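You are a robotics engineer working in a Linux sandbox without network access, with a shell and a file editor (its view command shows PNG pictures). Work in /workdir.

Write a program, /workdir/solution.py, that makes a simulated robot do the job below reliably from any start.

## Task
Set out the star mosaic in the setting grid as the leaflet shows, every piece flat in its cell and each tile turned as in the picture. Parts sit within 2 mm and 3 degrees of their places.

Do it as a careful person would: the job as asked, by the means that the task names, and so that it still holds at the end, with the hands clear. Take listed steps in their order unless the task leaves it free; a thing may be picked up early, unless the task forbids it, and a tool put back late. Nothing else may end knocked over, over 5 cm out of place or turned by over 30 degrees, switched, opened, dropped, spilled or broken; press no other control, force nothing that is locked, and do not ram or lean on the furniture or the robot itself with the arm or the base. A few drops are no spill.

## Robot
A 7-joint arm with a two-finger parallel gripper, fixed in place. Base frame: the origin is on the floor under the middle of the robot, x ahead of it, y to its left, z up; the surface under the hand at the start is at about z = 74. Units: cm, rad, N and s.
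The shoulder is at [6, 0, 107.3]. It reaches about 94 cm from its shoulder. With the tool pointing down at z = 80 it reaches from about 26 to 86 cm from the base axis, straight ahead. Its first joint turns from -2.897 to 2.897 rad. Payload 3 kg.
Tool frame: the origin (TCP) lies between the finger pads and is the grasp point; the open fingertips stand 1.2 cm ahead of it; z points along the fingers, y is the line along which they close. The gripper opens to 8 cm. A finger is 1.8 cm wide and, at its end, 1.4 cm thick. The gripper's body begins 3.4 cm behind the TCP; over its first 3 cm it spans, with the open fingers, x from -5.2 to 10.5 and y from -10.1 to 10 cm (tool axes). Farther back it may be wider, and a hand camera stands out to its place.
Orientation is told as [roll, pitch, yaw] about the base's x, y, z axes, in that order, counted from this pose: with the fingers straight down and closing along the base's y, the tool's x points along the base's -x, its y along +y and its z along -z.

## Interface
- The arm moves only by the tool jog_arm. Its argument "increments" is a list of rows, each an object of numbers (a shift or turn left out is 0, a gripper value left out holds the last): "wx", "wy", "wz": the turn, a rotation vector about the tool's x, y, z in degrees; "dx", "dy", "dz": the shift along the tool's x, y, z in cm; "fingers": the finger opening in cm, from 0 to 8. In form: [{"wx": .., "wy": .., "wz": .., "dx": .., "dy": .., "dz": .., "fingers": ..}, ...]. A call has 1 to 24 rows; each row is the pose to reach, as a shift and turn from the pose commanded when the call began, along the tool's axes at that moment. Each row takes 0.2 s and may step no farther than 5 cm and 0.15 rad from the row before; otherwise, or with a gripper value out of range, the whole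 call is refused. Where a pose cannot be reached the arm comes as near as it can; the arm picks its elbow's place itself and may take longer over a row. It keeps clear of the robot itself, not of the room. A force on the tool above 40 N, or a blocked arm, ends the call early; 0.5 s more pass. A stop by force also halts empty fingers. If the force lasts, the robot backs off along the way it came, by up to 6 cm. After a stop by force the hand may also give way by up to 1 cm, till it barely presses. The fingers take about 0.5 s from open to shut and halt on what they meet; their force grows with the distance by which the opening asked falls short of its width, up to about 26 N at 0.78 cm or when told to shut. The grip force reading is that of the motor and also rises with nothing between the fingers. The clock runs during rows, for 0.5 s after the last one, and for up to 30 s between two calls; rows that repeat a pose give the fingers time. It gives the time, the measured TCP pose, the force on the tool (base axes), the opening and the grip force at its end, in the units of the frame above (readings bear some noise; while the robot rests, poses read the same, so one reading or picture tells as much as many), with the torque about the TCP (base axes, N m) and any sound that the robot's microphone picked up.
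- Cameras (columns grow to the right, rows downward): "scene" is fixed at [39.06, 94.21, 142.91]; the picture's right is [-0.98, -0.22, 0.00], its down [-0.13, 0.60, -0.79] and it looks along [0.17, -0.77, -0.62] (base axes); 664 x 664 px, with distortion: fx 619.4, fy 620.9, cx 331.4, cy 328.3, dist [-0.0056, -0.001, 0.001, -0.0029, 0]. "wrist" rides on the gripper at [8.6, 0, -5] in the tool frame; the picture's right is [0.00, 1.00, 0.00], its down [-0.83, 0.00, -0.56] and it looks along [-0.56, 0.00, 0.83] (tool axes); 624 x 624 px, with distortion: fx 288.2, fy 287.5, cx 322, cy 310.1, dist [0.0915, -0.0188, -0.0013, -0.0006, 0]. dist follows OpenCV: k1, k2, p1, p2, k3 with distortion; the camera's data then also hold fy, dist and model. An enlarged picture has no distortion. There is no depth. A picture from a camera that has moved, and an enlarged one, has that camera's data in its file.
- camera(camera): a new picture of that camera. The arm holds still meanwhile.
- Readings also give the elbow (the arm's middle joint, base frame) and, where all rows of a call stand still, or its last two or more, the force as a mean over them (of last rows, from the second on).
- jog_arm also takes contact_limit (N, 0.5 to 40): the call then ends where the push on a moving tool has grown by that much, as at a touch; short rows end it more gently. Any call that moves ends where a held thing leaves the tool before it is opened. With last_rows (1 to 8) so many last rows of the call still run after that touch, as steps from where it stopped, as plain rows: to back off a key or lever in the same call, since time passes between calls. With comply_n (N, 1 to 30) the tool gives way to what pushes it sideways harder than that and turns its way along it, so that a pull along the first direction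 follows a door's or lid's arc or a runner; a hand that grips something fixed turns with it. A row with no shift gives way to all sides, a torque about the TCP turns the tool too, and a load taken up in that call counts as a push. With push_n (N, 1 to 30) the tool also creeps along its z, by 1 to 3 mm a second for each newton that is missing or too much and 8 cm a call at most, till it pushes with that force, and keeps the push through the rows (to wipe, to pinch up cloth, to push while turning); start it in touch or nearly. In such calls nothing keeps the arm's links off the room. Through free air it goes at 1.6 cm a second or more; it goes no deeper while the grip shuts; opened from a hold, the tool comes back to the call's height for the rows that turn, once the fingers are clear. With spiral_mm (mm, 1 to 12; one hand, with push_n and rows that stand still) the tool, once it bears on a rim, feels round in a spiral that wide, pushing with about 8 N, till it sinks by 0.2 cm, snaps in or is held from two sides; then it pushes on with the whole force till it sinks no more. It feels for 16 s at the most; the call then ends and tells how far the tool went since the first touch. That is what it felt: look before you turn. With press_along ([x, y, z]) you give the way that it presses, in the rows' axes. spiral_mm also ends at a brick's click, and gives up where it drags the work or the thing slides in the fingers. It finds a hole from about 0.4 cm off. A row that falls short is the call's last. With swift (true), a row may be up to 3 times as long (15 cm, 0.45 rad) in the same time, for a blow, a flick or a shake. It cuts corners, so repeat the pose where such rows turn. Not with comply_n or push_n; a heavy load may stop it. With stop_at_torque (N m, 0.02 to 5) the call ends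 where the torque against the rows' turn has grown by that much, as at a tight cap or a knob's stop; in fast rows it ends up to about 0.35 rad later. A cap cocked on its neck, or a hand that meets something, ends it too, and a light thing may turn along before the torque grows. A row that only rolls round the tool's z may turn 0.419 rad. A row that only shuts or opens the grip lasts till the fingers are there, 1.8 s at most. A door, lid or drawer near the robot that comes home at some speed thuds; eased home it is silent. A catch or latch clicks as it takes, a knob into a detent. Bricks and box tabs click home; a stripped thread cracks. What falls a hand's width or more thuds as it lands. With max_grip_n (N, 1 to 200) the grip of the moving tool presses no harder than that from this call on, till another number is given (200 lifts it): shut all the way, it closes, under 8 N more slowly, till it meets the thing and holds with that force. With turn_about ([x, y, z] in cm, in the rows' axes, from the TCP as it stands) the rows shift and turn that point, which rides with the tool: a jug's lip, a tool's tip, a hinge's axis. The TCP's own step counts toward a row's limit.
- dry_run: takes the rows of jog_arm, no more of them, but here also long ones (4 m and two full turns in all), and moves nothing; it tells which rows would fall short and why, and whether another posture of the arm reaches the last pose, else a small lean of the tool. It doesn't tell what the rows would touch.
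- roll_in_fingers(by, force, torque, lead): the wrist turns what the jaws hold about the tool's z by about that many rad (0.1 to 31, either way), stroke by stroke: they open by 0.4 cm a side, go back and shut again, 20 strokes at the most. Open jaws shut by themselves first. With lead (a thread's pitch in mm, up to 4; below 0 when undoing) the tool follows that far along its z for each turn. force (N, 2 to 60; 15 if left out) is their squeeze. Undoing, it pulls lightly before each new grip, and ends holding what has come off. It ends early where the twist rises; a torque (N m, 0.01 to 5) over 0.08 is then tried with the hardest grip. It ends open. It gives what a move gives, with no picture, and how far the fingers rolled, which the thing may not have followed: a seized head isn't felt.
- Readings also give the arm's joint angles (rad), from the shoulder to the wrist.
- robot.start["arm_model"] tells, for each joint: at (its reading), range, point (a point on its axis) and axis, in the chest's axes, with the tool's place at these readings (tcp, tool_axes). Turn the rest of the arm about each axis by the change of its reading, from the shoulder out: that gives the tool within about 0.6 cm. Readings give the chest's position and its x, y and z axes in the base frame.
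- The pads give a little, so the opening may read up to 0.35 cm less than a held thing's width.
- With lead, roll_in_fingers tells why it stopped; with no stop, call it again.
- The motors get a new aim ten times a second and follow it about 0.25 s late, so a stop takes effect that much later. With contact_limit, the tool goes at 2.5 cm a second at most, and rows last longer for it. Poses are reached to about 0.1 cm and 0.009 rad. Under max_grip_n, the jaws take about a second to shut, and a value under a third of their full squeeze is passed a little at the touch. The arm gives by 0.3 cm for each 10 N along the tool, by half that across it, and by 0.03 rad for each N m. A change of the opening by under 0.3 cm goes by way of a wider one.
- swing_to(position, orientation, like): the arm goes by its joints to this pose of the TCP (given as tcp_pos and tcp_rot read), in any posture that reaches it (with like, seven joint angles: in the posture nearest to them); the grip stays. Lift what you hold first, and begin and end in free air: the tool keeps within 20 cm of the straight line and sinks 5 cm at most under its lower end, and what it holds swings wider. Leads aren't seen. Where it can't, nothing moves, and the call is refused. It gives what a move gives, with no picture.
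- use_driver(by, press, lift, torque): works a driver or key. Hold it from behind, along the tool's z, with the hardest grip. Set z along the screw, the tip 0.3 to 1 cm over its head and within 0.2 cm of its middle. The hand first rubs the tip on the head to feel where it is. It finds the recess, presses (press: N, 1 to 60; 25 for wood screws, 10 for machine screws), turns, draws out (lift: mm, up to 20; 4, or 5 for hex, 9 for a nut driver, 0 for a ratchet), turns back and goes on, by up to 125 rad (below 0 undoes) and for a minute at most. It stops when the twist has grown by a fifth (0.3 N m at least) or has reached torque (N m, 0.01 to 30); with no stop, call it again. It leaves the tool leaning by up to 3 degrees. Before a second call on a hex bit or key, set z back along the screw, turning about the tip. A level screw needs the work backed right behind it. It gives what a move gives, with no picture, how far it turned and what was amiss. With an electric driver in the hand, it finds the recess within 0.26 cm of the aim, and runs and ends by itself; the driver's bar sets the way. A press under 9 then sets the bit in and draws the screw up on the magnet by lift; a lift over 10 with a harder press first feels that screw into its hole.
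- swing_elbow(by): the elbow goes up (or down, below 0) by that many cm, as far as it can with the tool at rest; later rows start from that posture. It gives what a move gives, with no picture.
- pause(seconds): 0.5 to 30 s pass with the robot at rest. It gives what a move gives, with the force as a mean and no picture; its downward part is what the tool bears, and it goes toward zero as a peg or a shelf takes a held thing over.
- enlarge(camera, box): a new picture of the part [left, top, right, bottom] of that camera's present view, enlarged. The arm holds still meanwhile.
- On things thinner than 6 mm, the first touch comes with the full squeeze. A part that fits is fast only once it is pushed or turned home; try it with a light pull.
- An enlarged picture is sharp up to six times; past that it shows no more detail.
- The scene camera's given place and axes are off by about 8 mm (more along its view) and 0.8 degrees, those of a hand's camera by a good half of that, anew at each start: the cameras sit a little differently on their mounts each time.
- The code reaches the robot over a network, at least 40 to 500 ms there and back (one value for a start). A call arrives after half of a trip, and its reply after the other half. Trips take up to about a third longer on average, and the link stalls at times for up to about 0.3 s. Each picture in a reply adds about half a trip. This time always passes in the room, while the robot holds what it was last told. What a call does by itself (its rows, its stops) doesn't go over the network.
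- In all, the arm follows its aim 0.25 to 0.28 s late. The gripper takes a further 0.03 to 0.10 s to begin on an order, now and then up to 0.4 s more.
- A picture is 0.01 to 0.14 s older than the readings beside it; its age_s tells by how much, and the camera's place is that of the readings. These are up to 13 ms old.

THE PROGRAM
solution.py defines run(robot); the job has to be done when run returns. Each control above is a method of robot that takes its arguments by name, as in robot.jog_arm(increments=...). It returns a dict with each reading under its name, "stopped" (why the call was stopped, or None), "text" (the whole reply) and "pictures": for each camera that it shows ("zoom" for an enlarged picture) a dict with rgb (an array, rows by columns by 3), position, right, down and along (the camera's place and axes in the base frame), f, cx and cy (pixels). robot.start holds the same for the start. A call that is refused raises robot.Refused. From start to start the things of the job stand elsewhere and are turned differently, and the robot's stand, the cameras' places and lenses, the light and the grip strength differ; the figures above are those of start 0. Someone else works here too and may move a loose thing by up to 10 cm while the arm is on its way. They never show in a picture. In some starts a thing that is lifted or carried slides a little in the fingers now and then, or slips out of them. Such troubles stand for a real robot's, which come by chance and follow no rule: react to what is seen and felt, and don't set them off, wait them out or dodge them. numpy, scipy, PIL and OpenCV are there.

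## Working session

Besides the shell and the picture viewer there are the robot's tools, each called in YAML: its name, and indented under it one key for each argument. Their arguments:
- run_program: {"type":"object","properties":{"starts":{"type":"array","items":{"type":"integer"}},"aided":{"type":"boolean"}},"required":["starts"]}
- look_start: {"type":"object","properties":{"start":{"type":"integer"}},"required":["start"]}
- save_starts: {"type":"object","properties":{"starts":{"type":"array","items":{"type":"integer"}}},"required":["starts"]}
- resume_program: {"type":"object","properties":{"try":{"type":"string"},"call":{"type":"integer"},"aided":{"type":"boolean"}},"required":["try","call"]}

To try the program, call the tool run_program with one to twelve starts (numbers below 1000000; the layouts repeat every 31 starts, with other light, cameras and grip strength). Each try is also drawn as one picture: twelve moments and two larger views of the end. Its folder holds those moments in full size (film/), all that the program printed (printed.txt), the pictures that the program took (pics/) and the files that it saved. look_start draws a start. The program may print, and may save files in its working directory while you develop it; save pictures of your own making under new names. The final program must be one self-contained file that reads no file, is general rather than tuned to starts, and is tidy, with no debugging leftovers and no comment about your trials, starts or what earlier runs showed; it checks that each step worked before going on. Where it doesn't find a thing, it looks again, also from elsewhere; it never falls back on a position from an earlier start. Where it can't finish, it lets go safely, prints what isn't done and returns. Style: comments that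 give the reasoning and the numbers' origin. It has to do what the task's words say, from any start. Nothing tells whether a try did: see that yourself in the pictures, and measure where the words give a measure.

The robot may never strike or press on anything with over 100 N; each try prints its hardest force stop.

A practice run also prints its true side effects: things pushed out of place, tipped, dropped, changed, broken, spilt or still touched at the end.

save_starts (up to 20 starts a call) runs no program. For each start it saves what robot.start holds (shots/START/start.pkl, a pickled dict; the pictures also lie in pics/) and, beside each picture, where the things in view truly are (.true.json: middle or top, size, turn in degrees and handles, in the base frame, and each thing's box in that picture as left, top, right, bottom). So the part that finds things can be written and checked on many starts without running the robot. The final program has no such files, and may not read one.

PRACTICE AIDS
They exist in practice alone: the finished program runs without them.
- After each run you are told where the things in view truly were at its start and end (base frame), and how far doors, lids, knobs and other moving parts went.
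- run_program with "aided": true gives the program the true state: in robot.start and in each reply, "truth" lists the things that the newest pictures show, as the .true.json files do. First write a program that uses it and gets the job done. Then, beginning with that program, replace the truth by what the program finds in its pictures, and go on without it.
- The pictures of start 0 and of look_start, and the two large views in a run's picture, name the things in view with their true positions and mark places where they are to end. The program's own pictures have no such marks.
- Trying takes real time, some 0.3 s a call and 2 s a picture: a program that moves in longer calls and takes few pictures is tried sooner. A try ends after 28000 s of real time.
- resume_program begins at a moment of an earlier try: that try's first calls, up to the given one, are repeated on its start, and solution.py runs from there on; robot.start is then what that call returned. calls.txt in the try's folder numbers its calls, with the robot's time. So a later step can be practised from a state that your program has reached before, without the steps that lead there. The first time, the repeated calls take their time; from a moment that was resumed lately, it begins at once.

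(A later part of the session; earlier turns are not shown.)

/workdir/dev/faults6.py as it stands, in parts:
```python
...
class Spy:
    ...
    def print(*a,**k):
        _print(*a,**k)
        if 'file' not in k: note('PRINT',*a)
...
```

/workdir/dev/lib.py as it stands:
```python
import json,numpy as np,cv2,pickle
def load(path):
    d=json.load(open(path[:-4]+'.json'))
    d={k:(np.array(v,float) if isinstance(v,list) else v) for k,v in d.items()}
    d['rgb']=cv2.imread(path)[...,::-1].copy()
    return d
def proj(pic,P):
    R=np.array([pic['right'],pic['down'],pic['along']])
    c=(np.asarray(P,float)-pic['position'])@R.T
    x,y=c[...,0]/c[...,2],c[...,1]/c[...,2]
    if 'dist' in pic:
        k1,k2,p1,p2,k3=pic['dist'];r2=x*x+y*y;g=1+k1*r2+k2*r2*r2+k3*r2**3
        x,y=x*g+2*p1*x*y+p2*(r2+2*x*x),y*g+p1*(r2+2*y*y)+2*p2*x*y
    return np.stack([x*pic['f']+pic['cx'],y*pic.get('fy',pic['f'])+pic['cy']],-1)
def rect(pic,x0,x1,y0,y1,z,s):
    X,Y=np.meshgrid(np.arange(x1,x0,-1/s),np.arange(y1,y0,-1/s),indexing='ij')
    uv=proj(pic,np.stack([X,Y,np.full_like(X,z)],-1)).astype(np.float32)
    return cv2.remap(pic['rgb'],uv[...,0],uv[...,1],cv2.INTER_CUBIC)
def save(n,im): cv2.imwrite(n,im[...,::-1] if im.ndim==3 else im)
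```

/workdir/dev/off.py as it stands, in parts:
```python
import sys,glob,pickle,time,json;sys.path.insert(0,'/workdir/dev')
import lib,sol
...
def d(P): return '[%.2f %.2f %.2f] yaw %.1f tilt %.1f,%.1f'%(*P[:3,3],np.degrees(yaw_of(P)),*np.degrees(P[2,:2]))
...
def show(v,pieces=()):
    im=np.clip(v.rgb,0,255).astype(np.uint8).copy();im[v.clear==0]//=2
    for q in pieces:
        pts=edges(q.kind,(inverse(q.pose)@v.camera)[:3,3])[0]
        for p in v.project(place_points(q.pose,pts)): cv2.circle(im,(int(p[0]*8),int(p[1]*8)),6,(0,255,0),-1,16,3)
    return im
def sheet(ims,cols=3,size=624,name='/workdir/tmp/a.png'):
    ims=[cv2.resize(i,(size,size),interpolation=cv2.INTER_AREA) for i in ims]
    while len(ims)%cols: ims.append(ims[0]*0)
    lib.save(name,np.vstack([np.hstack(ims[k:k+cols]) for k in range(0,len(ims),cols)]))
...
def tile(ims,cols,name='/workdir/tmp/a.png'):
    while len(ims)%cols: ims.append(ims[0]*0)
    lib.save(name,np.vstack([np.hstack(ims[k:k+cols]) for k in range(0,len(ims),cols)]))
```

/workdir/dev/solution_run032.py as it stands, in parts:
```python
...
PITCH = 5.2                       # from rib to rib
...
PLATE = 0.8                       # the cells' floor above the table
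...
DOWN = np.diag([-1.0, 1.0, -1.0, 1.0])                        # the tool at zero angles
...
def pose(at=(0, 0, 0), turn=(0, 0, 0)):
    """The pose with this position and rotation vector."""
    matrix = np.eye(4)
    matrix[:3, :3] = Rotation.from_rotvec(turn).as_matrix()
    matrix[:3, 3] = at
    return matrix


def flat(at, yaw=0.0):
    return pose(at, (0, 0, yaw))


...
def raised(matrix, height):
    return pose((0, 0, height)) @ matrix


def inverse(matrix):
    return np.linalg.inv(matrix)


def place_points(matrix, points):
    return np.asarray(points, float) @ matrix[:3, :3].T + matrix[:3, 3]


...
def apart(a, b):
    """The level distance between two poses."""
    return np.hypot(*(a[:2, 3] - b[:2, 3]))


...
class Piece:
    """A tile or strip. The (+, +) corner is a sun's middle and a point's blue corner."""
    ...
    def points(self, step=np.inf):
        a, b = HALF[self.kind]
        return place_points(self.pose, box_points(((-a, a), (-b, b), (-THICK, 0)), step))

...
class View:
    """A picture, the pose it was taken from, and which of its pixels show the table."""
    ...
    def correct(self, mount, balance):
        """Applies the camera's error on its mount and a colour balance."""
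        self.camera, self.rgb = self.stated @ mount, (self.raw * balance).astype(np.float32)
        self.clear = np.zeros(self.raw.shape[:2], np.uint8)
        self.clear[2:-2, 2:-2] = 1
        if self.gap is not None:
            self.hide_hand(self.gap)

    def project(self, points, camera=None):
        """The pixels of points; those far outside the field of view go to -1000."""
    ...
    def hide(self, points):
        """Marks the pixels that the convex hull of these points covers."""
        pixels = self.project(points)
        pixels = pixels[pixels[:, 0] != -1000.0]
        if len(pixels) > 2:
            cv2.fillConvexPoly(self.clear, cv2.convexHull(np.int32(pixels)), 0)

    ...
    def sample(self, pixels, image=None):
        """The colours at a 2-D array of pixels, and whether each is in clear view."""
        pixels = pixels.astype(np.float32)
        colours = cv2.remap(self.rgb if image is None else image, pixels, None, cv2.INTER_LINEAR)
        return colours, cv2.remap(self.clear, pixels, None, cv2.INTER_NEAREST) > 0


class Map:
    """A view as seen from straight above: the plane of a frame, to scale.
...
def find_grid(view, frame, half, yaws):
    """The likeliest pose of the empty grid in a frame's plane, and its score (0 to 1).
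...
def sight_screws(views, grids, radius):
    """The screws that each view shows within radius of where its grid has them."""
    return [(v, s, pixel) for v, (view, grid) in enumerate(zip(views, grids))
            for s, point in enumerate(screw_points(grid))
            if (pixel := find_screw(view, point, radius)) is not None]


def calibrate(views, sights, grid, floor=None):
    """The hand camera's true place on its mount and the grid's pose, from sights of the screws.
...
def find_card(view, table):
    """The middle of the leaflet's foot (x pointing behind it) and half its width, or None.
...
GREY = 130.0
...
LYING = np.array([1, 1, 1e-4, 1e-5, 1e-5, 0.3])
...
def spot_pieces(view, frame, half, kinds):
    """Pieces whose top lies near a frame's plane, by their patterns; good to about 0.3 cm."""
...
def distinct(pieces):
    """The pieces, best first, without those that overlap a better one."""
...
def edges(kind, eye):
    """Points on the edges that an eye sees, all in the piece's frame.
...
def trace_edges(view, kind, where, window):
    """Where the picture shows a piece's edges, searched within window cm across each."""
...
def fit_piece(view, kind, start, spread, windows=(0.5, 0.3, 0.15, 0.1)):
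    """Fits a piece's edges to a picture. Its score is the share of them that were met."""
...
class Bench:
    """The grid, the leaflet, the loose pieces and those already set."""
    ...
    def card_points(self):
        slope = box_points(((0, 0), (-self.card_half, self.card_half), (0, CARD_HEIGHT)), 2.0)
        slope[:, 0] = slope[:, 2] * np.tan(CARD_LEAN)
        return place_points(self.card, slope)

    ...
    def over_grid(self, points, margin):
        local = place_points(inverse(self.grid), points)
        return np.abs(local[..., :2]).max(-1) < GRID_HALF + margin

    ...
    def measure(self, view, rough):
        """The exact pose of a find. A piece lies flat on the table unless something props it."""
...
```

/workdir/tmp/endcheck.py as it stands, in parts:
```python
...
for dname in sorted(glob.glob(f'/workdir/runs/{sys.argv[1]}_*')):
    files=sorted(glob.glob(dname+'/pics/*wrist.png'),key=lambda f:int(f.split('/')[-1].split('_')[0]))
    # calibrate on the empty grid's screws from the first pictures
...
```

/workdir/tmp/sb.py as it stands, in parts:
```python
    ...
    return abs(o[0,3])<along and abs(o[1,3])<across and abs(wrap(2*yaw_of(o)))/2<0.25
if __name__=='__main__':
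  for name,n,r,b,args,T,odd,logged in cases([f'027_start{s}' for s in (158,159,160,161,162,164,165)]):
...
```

View /workdir/tmp/a.png

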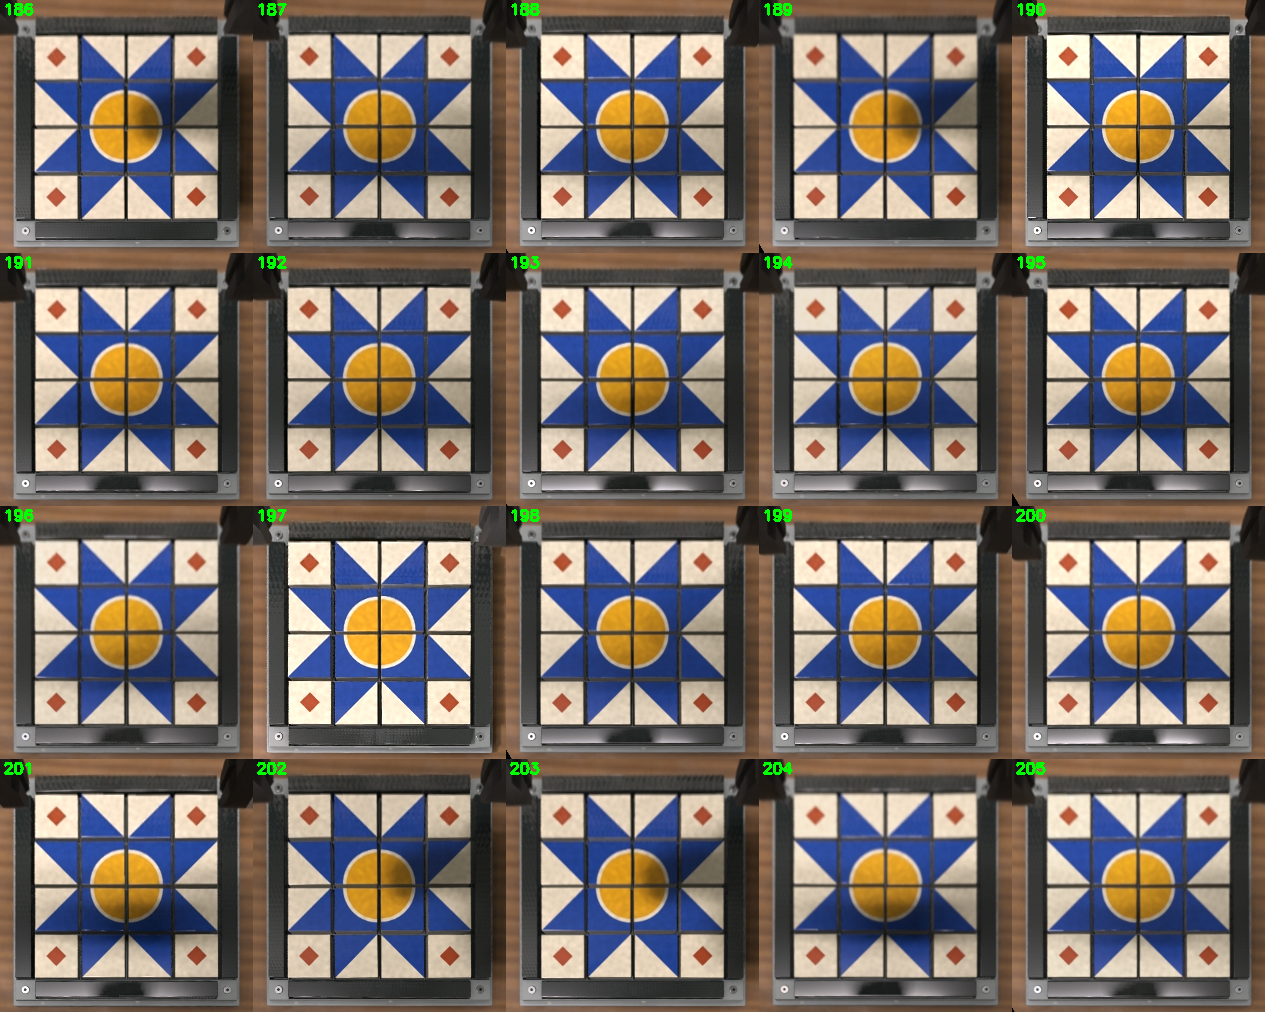

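View /workdir/runs/034_start200/film.png

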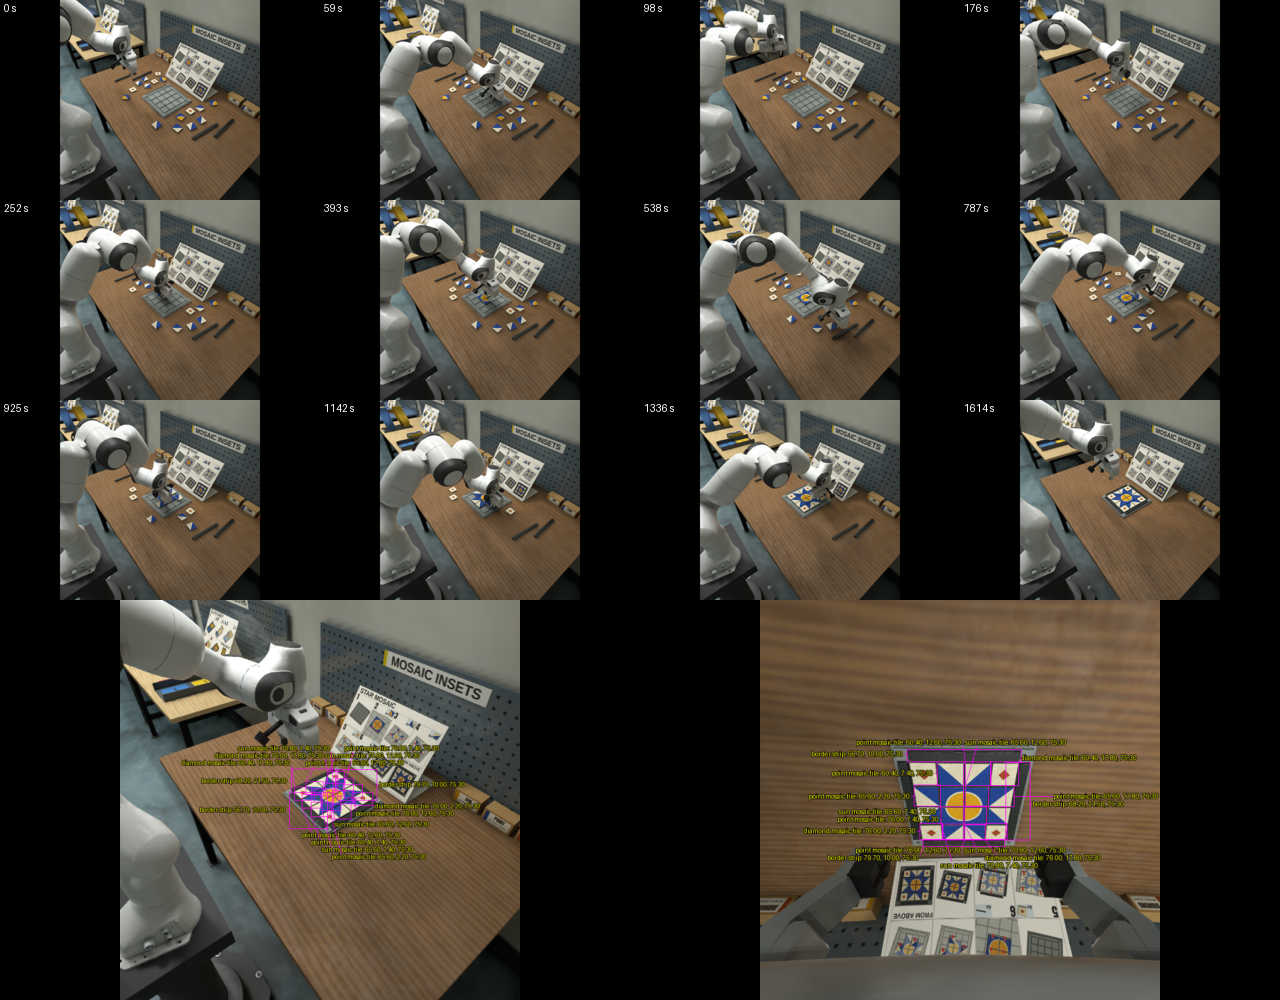

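```bash
cd /workdir && cat > tmp/why200.py <<'E'
import sys;sys.path.insert(0,'/workdir/dev')
from off import *
def setup(dname):
    files=sorted(glob.glob(dname+'/pics/*wrist.png'),key=lambda f:int(f.split('/')[-1].split('_')[0]))
    views=[View(lib.load(f),8.0) for f in files[2:12]]
    grid=flat((68.2,10.05,74.8))
    grey=np.median(Map(views[0],grid,2*PITCH,2).rgb,(0,1));bal=GREY/grey
    grids=[raised(max((find_grid(v,raised(grid,h),20,np.radians([-1,0,1])) for h in np.arange(-1.2,1.3,.6)),key=lambda f:f[0])[1],-.3) for v in views[:6]]
    mount,g,e=calibrate(views[:6],sight_screws(views[:6],grids,0.7),grid,74.8)
    for v in views:v.correct(mount,bal)
    mount,g,e=calibrate(views,sight_screws(views,[g]*len(views),0.4),g,74.8)
    for v in views:v.correct(mount,bal)
    card=find_card(views[0],raised(g,0.2-PLATE))
    b=Bench(g,raised(card[0],-0.2),card[1])
    def view(f):
        v=View(lib.load(f),8.0);v.correct(mount,bal);v.hide(b.card_points());return v
    return files,b,view
if __name__=='__main__':
    files,b,view=setup('/workdir/runs/034_start200')
    print(d(b.card),b.card_half)
    sun=Piece('sun',flat((92.4,-14.1,75.0),np.radians(64+180)))
    ims=[]
    for i,f in enumerate(files[:110]):
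        v=view(f);top=sun.points(1.2);top=top[top[:,2]>74.5]
        px=v.project(top)
        if not (px.min()>0 and px.max()<624): continue
        sight=v.camera[:3,3]-sun.pose[:3,3];el=sight[2]/np.linalg.norm(sight)
        clear=v.sample(px[None])[1].mean()
        finds=[p for p in spot_pieces(v,flat((92.4,-14.1,75.0)),16,['sun']) if apart(p.pose,sun.pose)<3]
        fit=fit_piece(v,'sun',sun.pose,LYING)
        print(i,f.split('/')[-1],d(v.tool@DOWN),'dist %.0f el %.2f clear %.2f'%(np.linalg.norm(sight),el,clear),['%.2f'%p.score for p in finds],'fit %.2f'%fit.score)
        if len(ims)<9:
            im=show(v,[sun]);cv2.putText(im,str(i),(5,30),0,1,(0,255,0),2);ims.append(im)
    sheet(ims,3,440)
E
python tmp/why200.py
```

```text
[87.24 12.73 74.00] yaw 1.4 tilt 0.0,0.0 21.422457748280532
0 000_wrist.png [48.07 25.71 98.52] yaw 0.0 tilt 0.1,0.0 dist 72 el 0.40 clear 0.00 [] fit 0.00
1 002_wrist.png [62.29 10.59 100.91] yaw 0.0 tilt 0.1,0.0 dist 55 el 0.57 clear 0.00 [] fit 0.00
2 005_wrist.png [66.95 9.50 103.07] yaw -0.9 tilt 0.1,0.0 dist 53 el 0.63 clear 0.64 ['0.66'] fit 0.85
4 010_wrist.png [54.35 -20.40 103.24] yaw -0.9 tilt 0.1,-0.0 dist 58 el 0.59 clear 1.00 ['0.94'] fit 0.94
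5 013_wrist.png [65.15 14.75 92.04] yaw -81.0 tilt -0.1,0.1 dist 52 el 0.44 clear 0.00 [] fit 0.00
14 055_wrist.png [44.11 10.16 96.64] yaw 0.0 tilt 0.1,0.0 dist 67 el 0.40 clear 0.60 ['0.63'] fit 0.94
15 058_wrist.png [46.29 -11.98 96.64] yaw -28.7 tilt 0.1,0.2 dist 60 el 0.45 clear 0.72 ['0.71'] fit 0.93
20 074_wrist.png [55.08 -20.12 103.73] yaw -0.1 tilt 0.2,0.0 dist 57 el 0.60 clear 1.00 ['0.96'] fit 0.93
21 076_wrist.png [63.22 9.93 88.79] yaw -0.1 tilt 0.2,0.0 dist 48 el 0.40 clear 0.00 [] fit 0.00
23 083_wrist.png [68.28 15.11 88.79] yaw -74.3 tilt -0.1,0.1 dist 49 el 0.39 clear 0.68 ['0.66'] fit 0.94
36 187_wrist.png [65.55 7.27 83.32] yaw -0.1 tilt -0.0,0.1 dist 43 el 0.32 clear 0.00 [] fit 0.00
37 196_wrist.png [62.60 6.95 83.89] yaw 7.0 tilt 0.0,0.1 dist 45 el 0.32 clear 0.00 [] fit 0.00
40 202_wrist.png [44.00 9.93 96.75] yaw -0.1 tilt 0.2,0.3 dist 67 el 0.41 clear 0.80 ['0.71'] fit 0.94
41 205_wrist.png [46.23 -12.04 96.90] yaw -28.4 tilt 0.2,-0.1 dist 60 el 0.46 clear 0.72 ['0.73'] fit 0.89
46 218_wrist.png [55.14 -20.13 103.82] yaw -0.0 tilt 0.3,-0.0 dist 57 el 0.60 clear 1.00 ['0.95'] fit 0.94
47 221_wrist.png [63.26 9.98 88.69] yaw -0.1 tilt 0.3,-0.0 dist 48 el 0.40 clear 0.00 [] fit 0.00
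49 226_wrist.png [68.29 15.08 88.78] yaw -74.5 tilt -0.3,-0.0 dist 49 el 0.39 clear 0.68 ['0.67'] fit 0.94
57 246_wrist.png [73.19 -19.65 80.51] yaw -8.3 tilt -0.1,0.1 dist 30 el 0.37 clear 0.88 ['0.96'] fit 0.99
58 248_wrist.png [73.28 -9.78 80.53] yaw 3.6 tilt 0.0,0.2 dist 30 el 0.37 clear 0.84 ['0.89'] fit 1.00
59 250_wrist.png [56.81 -15.00 80.53] yaw 8.0 tilt 0.2,0.0 dist 45 el 0.25 clear 0.00 [] fit 0.00
60 253_wrist.png [64.74 -19.15 80.42] yaw -11.1 tilt 0.2,-0.1 dist 37 el 0.29 clear 0.00 [] fit 0.00
61 255_wrist.png [80.65 -11.51 80.50] yaw -2.0 tilt -0.1,-0.2 dist 23 el 0.48 clear 1.00 ['0.98'] fit 1.00
62 258_wrist.png [80.75 -11.73 80.48] yaw -1.5 tilt 0.2,0.2 dist 23 el 0.48 clear 1.00 ['0.98'] fit 1.00
63 274_wrist.png [82.43 -12.41 90.58] yaw -25.7 tilt 0.0,0.0 dist 28 el 0.76 clear 1.00 ['0.98'] fit 1.00
64 284_wrist.png [81.50 -11.93 80.89] yaw -26.2 tilt 0.0,-0.1 dist 22 el 0.52 clear 1.00 [] fit 0.10
69 315_wrist.png [70.89 7.39 85.36] yaw -0.1 tilt 0.0,0.1 dist 40 el 0.40 clear 0.00 [] fit 0.00
70 320_wrist.png [67.97 7.13 84.01] yaw -67.9 tilt 0.0,-0.0 dist 42 el 0.34 clear 0.36 [] fit 0.00
71 323_wrist.png [71.85 7.45 81.58] yaw -91.1 tilt 0.1,-0.1 dist 38 el 0.32 clear 0.00 [] fit 0.00
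72 338_wrist.png [49.63 9.33 81.00] yaw -1.1 tilt 0.2,0.0 dist 57 el 0.20 clear 0.00 [] fit 0.00
74 351_wrist.png [70.79 7.36 81.36] yaw -0.0 tilt 0.0,-0.0 dist 39 el 0.31 clear 0.00 [] fit 0.00
75 358_wrist.png [73.44 -19.45 81.06] yaw -7.9 tilt 0.1,0.1 dist 30 el 0.39 clear 0.96 [] fit 0.13
76 367_wrist.png [72.44 6.25 83.93] yaw 5.3 tilt 0.0,-0.0 dist 37 el 0.39 clear 0.16 [] fit 0.00
92 458_wrist.png [70.70 2.07 78.69] yaw 0.3 tilt -0.0,0.1 dist 35 el 0.26 clear 0.00 [] fit 0.00
93 465_wrist.png [70.93 2.06 81.31] yaw -0.2 tilt -0.1,0.1 dist 36 el 0.33 clear 0.00 [] fit 0.00
94 472_wrist.png [64.86 -19.31 81.18] yaw -10.8 tilt 0.3,0.0 dist 38 el 0.31 clear 0.00 [] fit 0.00
95 478_wrist.png [76.01 7.48 78.58] yaw -89.9 tilt 0.1,-0.1 dist 35 el 0.26 clear 0.00 [] fit 0.00
96 485_wrist.png [76.11 7.49 81.28] yaw -89.9 tilt 0.0,-0.1 dist 36 el 0.33 clear 0.00 [] fit 0.00
```

View /workdir/tmp/a.png

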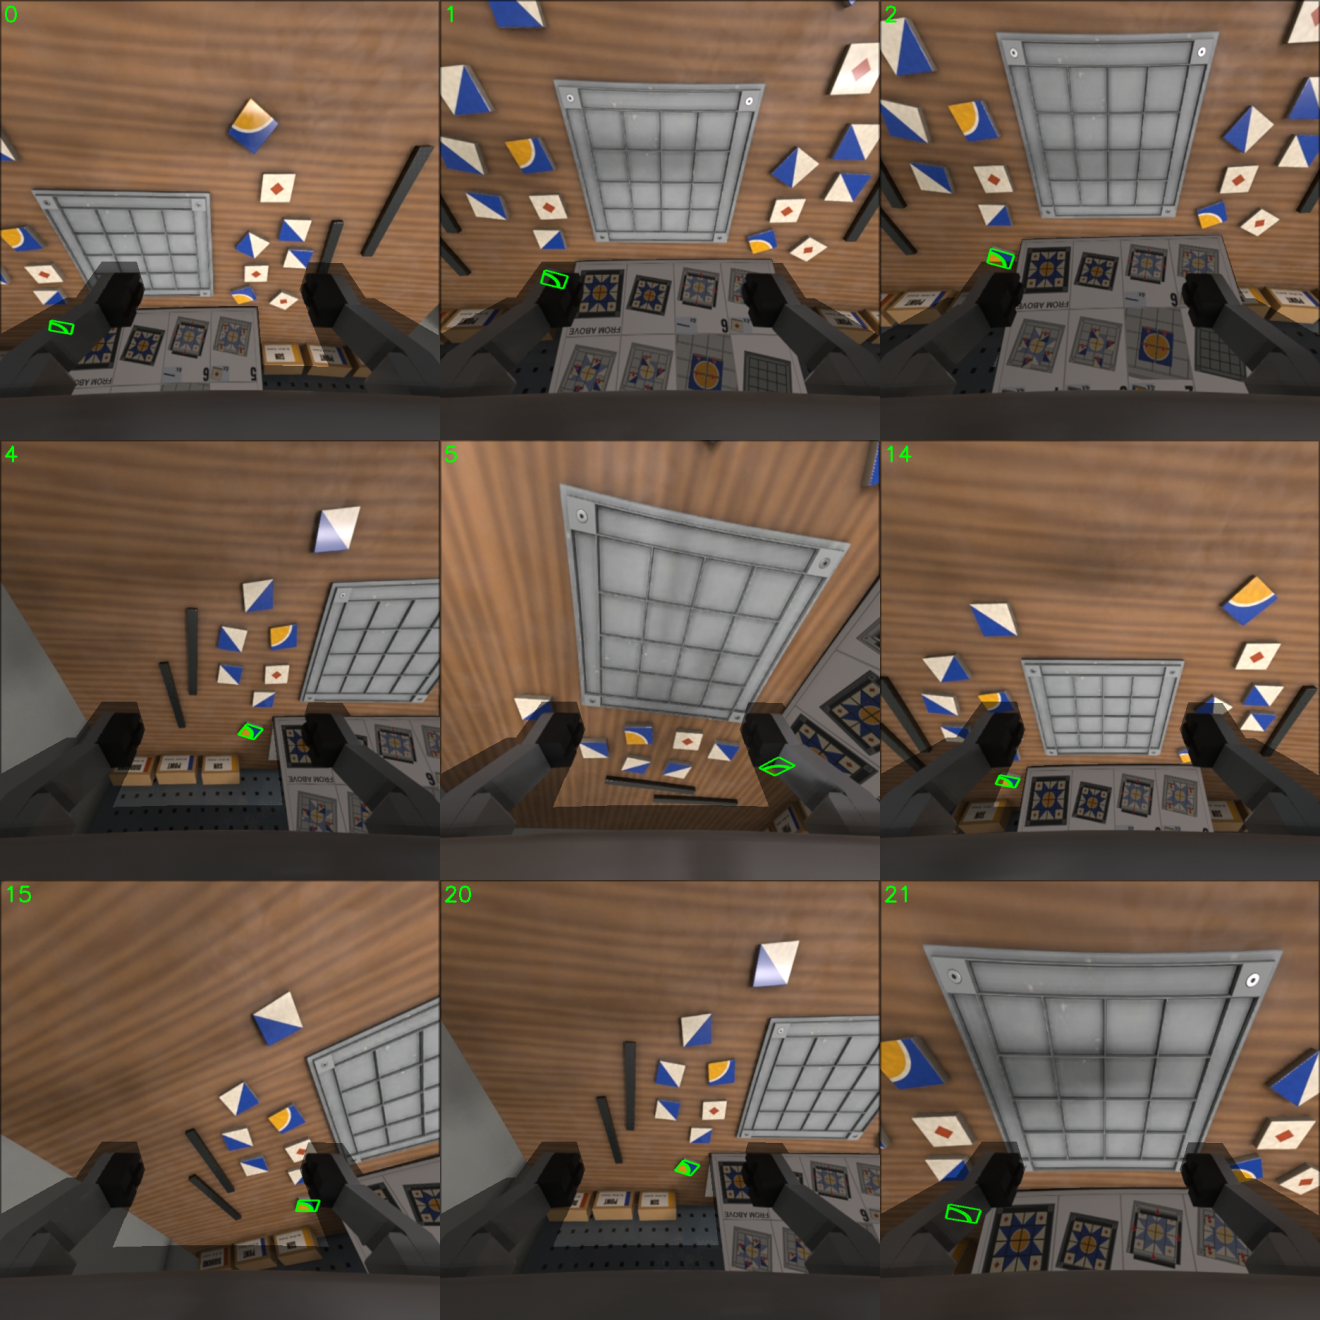

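```bash
cd /workdir && cat > tmp/why189.py <<'E'
import sys;sys.path.insert(0,'/workdir/tmp')
from why200 import *
files,b,view=setup('/workdir/runs/033_start189')
print(d(b.card),b.card_half,len(files))
ims=[]
for i,f in list(enumerate(files))[-22:-2]:
    v=view(f)
    finds=distinct([p for p in spot_pieces(v,flat((68,46,75.0)),22,['strip']) if not b.over_grid(p.pose[:3,3],0)])
    print(i,f.split('/')[-1],d(v.tool@DOWN))
    fits=[]
    for p in finds:
        m=b.measure(v,p);fits.append(m)
        top=p.points(1.2);top=top[top[:,2]>74.5]
        print('     ',d(p.pose),'%.2f'%p.score,'->',d(m.pose),'%.2f'%m.score,'clear %.2f'%v.sample(v.project(top)[None])[1].mean())
    im=show(v,fits);cv2.putText(im,str(i),(5,40),0,1.4,(0,255,0),3);ims.append(im)
sheet(ims,5,300)
E
python tmp/why189.py
```

```text
[87.15 10.50 74.00] yaw -0.8 tilt 0.0,0.0 21.502548503593633 87
65 450_wrist.png [67.88 -24.57 83.58] yaw 90.3 tilt 0.0,0.2
66 459_wrist.png [79.66 7.86 78.70] yaw 90.1 tilt -0.1,-0.0
67 467_wrist.png [79.71 9.99 84.29] yaw -180.0 tilt -0.1,0.1
68 473_wrist.png [58.58 52.48 83.51] yaw 97.6 tilt -0.1,0.1
      [58.75 52.25 75.00] yaw 7.5 tilt 0.0,0.0 0.64 -> [58.69 52.23 75.00] yaw 6.1 tilt 0.0,-0.0 0.34 clear 1.00
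      [65.25 44.00 75.00] yaw 2.5 tilt 0.0,0.0 0.51 -> [65.25 43.93 75.00] yaw 2.8 tilt -0.0,-0.0 0.00 clear 0.69
69 475_wrist.png [69.69 43.94 83.77] yaw 92.2 tilt -0.0,0.1
      [70.00 43.75 75.00] yaw 5.0 tilt 0.0,0.0 0.70 -> [69.91 43.89 75.00] yaw 4.4 tilt 0.0,0.0 0.40 clear 1.00
      [59.25 52.75 75.00] yaw 5.0 tilt 0.0,0.0 0.49 -> [59.36 52.87 75.00] yaw 5.0 tilt 0.0,-0.0 0.00 clear 0.76
70 477_wrist.png [69.67 44.02 87.75] yaw 92.2 tilt -0.0,0.1
      [70.00 43.75 75.00] yaw 5.0 tilt 0.0,0.0 0.70 -> [69.90 43.90 75.00] yaw 4.4 tilt 0.0,0.0 0.57 clear 1.00
      [58.50 52.00 75.00] yaw 5.0 tilt 0.0,0.0 0.43 -> [58.52 52.29 75.00] yaw 6.3 tilt -0.0,0.0 0.00 clear 1.00
71 487_wrist.png [66.25 21.39 78.70] yaw 0.0 tilt 0.1,-0.2
72 494_wrist.png [68.14 21.43 84.32] yaw 90.1 tilt 0.0,-0.0
      [61.00 52.50 75.00] yaw 5.0 tilt 0.0,0.0 0.80 -> [58.55 52.61 75.00] yaw 6.1 tilt -0.0,-0.0 1.00 clear 0.94
73 500_wrist.png [61.84 -35.44 83.42] yaw 72.7 tilt 0.3,-0.1
74 509_wrist.png [56.76 7.96 78.58] yaw 90.1 tilt 0.0,-0.2
75 516_wrist.png [56.82 9.94 84.27] yaw 179.9 tilt -0.1,-0.0
76 522_wrist.png [58.65 52.47 83.52] yaw 97.9 tilt -0.0,0.3
      [58.75 52.25 75.00] yaw 7.5 tilt 0.0,0.0 0.64 -> [58.73 52.23 75.00] yaw 6.1 tilt 0.0,-0.0 0.34 clear 1.00
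77 524_wrist.png [58.57 52.35 87.50] yaw 97.5 tilt -0.0,0.2
      [58.75 52.25 75.00] yaw 7.5 tilt 0.0,0.0 0.63 -> [58.69 52.22 75.00] yaw 6.2 tilt 0.0,0.0 0.32 clear 1.00
78 528_wrist.png [56.52 50.32 84.10] yaw 45.1 tilt 0.1,0.1
      [58.75 52.50 75.00] yaw 7.5 tilt 0.0,0.0 0.84 -> [58.67 52.45 75.00] yaw 7.7 tilt 0.0,-0.0 0.66 clear 1.00
79 531_wrist.png [58.70 52.43 83.51] yaw 97.5 tilt -0.2,0.1
      [58.75 52.25 75.00] yaw 7.5 tilt 0.0,0.0 0.64 -> [58.69 52.25 75.00] yaw 6.1 tilt 0.0,0.0 0.35 clear 1.00
80 533_wrist.png [58.64 52.39 87.49] yaw 97.6 tilt -0.2,0.1
      [58.75 52.25 75.00] yaw 7.5 tilt 0.0,0.0 0.64 -> [58.71 52.27 75.00] yaw 6.2 tilt 0.0,0.0 0.30 clear 1.00
81 537_wrist.png [56.54 50.22 84.04] yaw 130.8 tilt 0.2,-0.3
      [58.75 52.25 75.00] yaw 7.5 tilt 0.0,0.0 0.59 -> [58.72 52.24 75.00] yaw 6.1 tilt -0.0,0.0 0.39 clear 1.00
82 539_wrist.png [58.98 52.12 83.92] yaw 97.9 tilt -0.0,0.1
      [58.75 52.25 75.00] yaw 7.5 tilt 0.0,0.0 0.63 -> [58.72 52.25 75.00] yaw 6.1 tilt -0.0,-0.0 0.38 clear 1.00
83 559_wrist.png [53.18 48.03 83.48] yaw 97.6 tilt 0.3,-0.1
      [55.75 48.00 75.00] yaw 10.0 tilt 0.0,0.0 0.60 -> [55.65 48.12 75.00] yaw 9.0 tilt -0.0,-0.0 0.00 clear 1.00
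84 569_wrist.png [70.32 -1.60 78.58] yaw -179.8 tilt 0.1,-0.1
```

View /workdir/tmp/a.png

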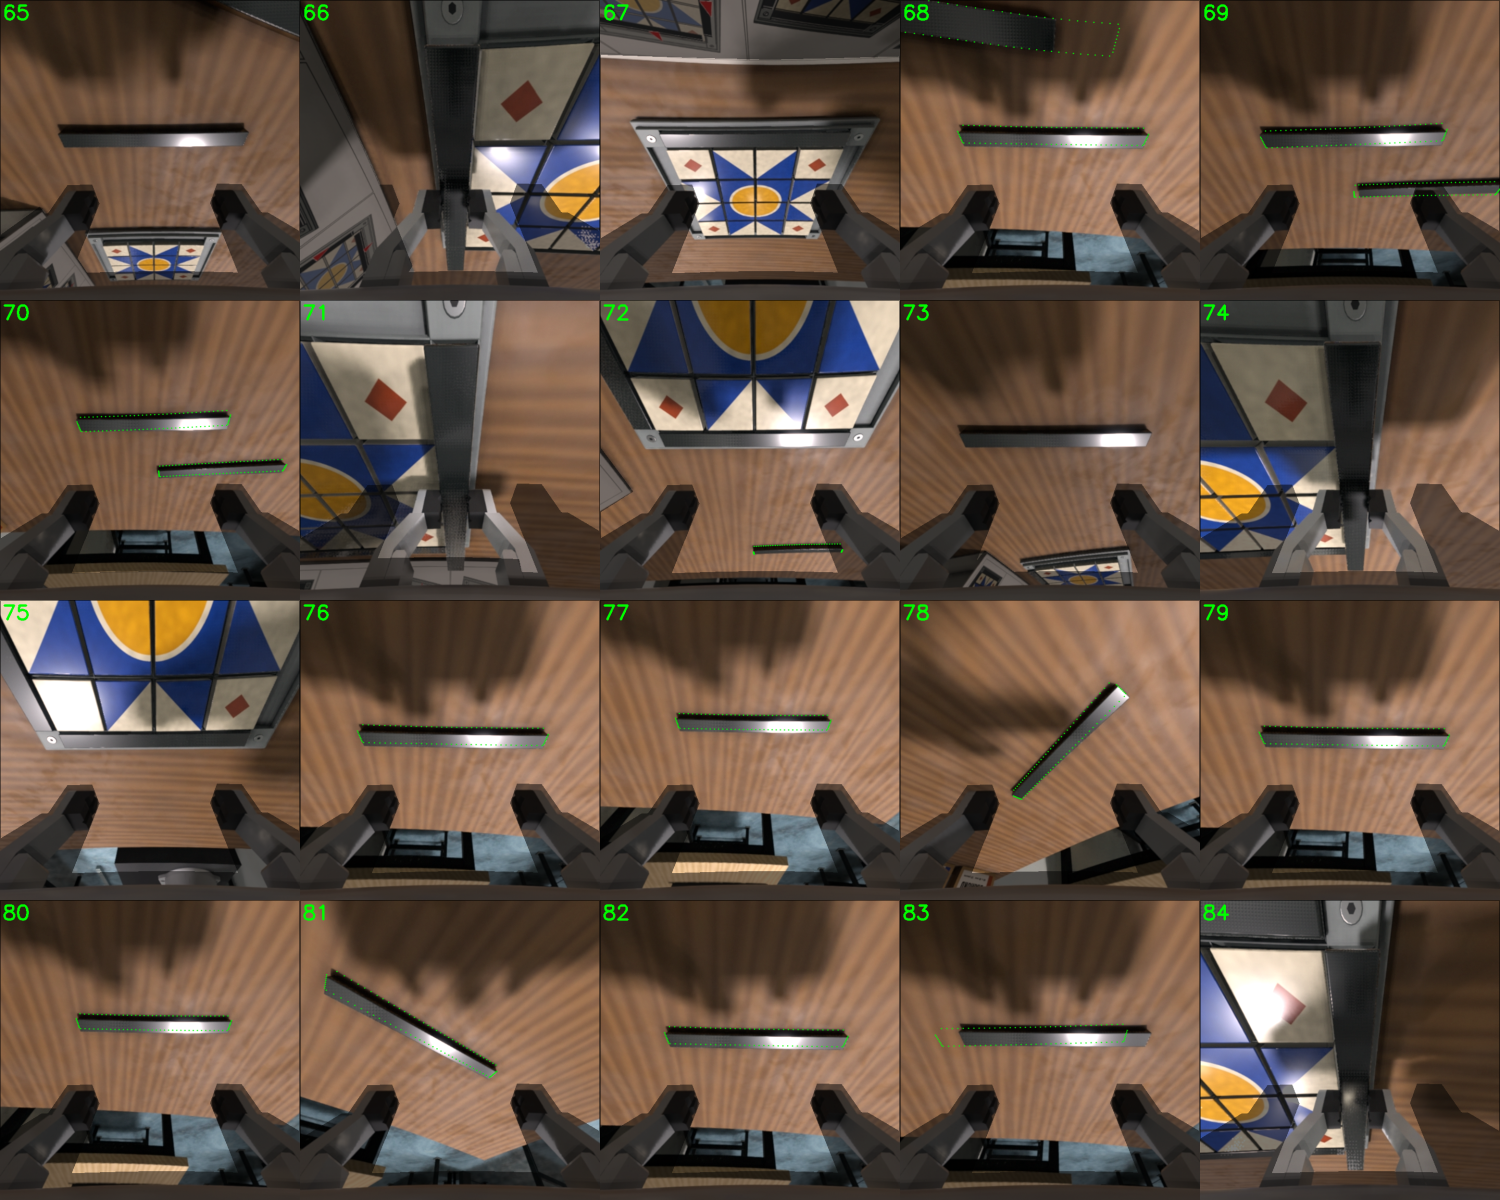

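```bash
cd /workdir && cat > tmp/why189b.py <<'E'
import sys;sys.path.insert(0,'/workdir/tmp')
from why200 import *
files,b,view=setup('/workdir/runs/033_start189')
ims=[]
for i,t in ((76,(58.6,52.7,6)),(77,(58.6,52.7,6)),(69,(69.8,44.2,2)),(65,(68.0,-24.4,0))):
    v=view(files[i]);T=flat((t[0],t[1],75.0),np.radians(t[2]))
    fit=fit_piece(v,'strip',T,LYING)
    tr=trace_edges(v,'strip',T,0.7)
    err=np.sum((v.project(place_points(T,tr.points))-tr.pixels)*tr.normals,1)/tr.scale
    print(i,d(fit.pose),'%.2f'%fit.score,[(n,'%.2f'%np.median(err[tr.line==n]),'%.2f'%np.median(tr.strength[tr.line==n])) for n in range(4) if (tr.line==n).any()])
    c=v.project(T[:3,3]).astype(int);S=3
    im=cv2.resize(np.clip(v.rgb*1.3,0,255).astype(np.uint8)[c[1]-45:c[1]+45,c[0]-220:c[0]+220],None,fx=S,fy=S,interpolation=cv2.INTER_CUBIC)
    for P,col in ((T,(0,255,0)),(fit.pose,(255,0,0))):
        for p in v.project(place_points(P,edges('strip',(inverse(P)@v.camera)[:3,3])[0])):
            q=(p-(c[0]-220,c[1]-45)+.5)*S-.5;cv2.circle(im,(int(q[0]),int(q[1])),2,col,-1)
    ims.append(im)
tile(ims,1)
E
python tmp/why189b.py
```

```text
76 [58.68 52.67 75.00] yaw 6.3 tilt -0.0,-0.0 0.25 [(0, '-0.02', '0.37'), (1, '0.05', '0.15'), (2, '-0.42', '1.12'), (3, '0.08', '0.50')]
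77 [58.65 52.66 75.00] yaw 6.3 tilt -0.0,-0.0 0.47 [(0, '-0.03', '0.39'), (1, '0.07', '0.16'), (2, '-0.32', '1.23'), (3, '0.05', '0.42')]
69 [69.89 44.17 75.00] yaw 2.6 tilt -0.0,-0.0 0.39 [(0, '0.00', '0.43'), (1, '0.02', '0.15'), (2, '-0.37', '1.06'), (3, '0.10', '0.56')]
65 [68.06 -24.43 75.00] yaw 0.3 tilt -0.0,-0.0 0.61 [(0, '-0.01', '0.41'), (1, '0.07', '0.18'), (2, '-0.43', '0.96'), (3, '0.06', '0.64')]
```

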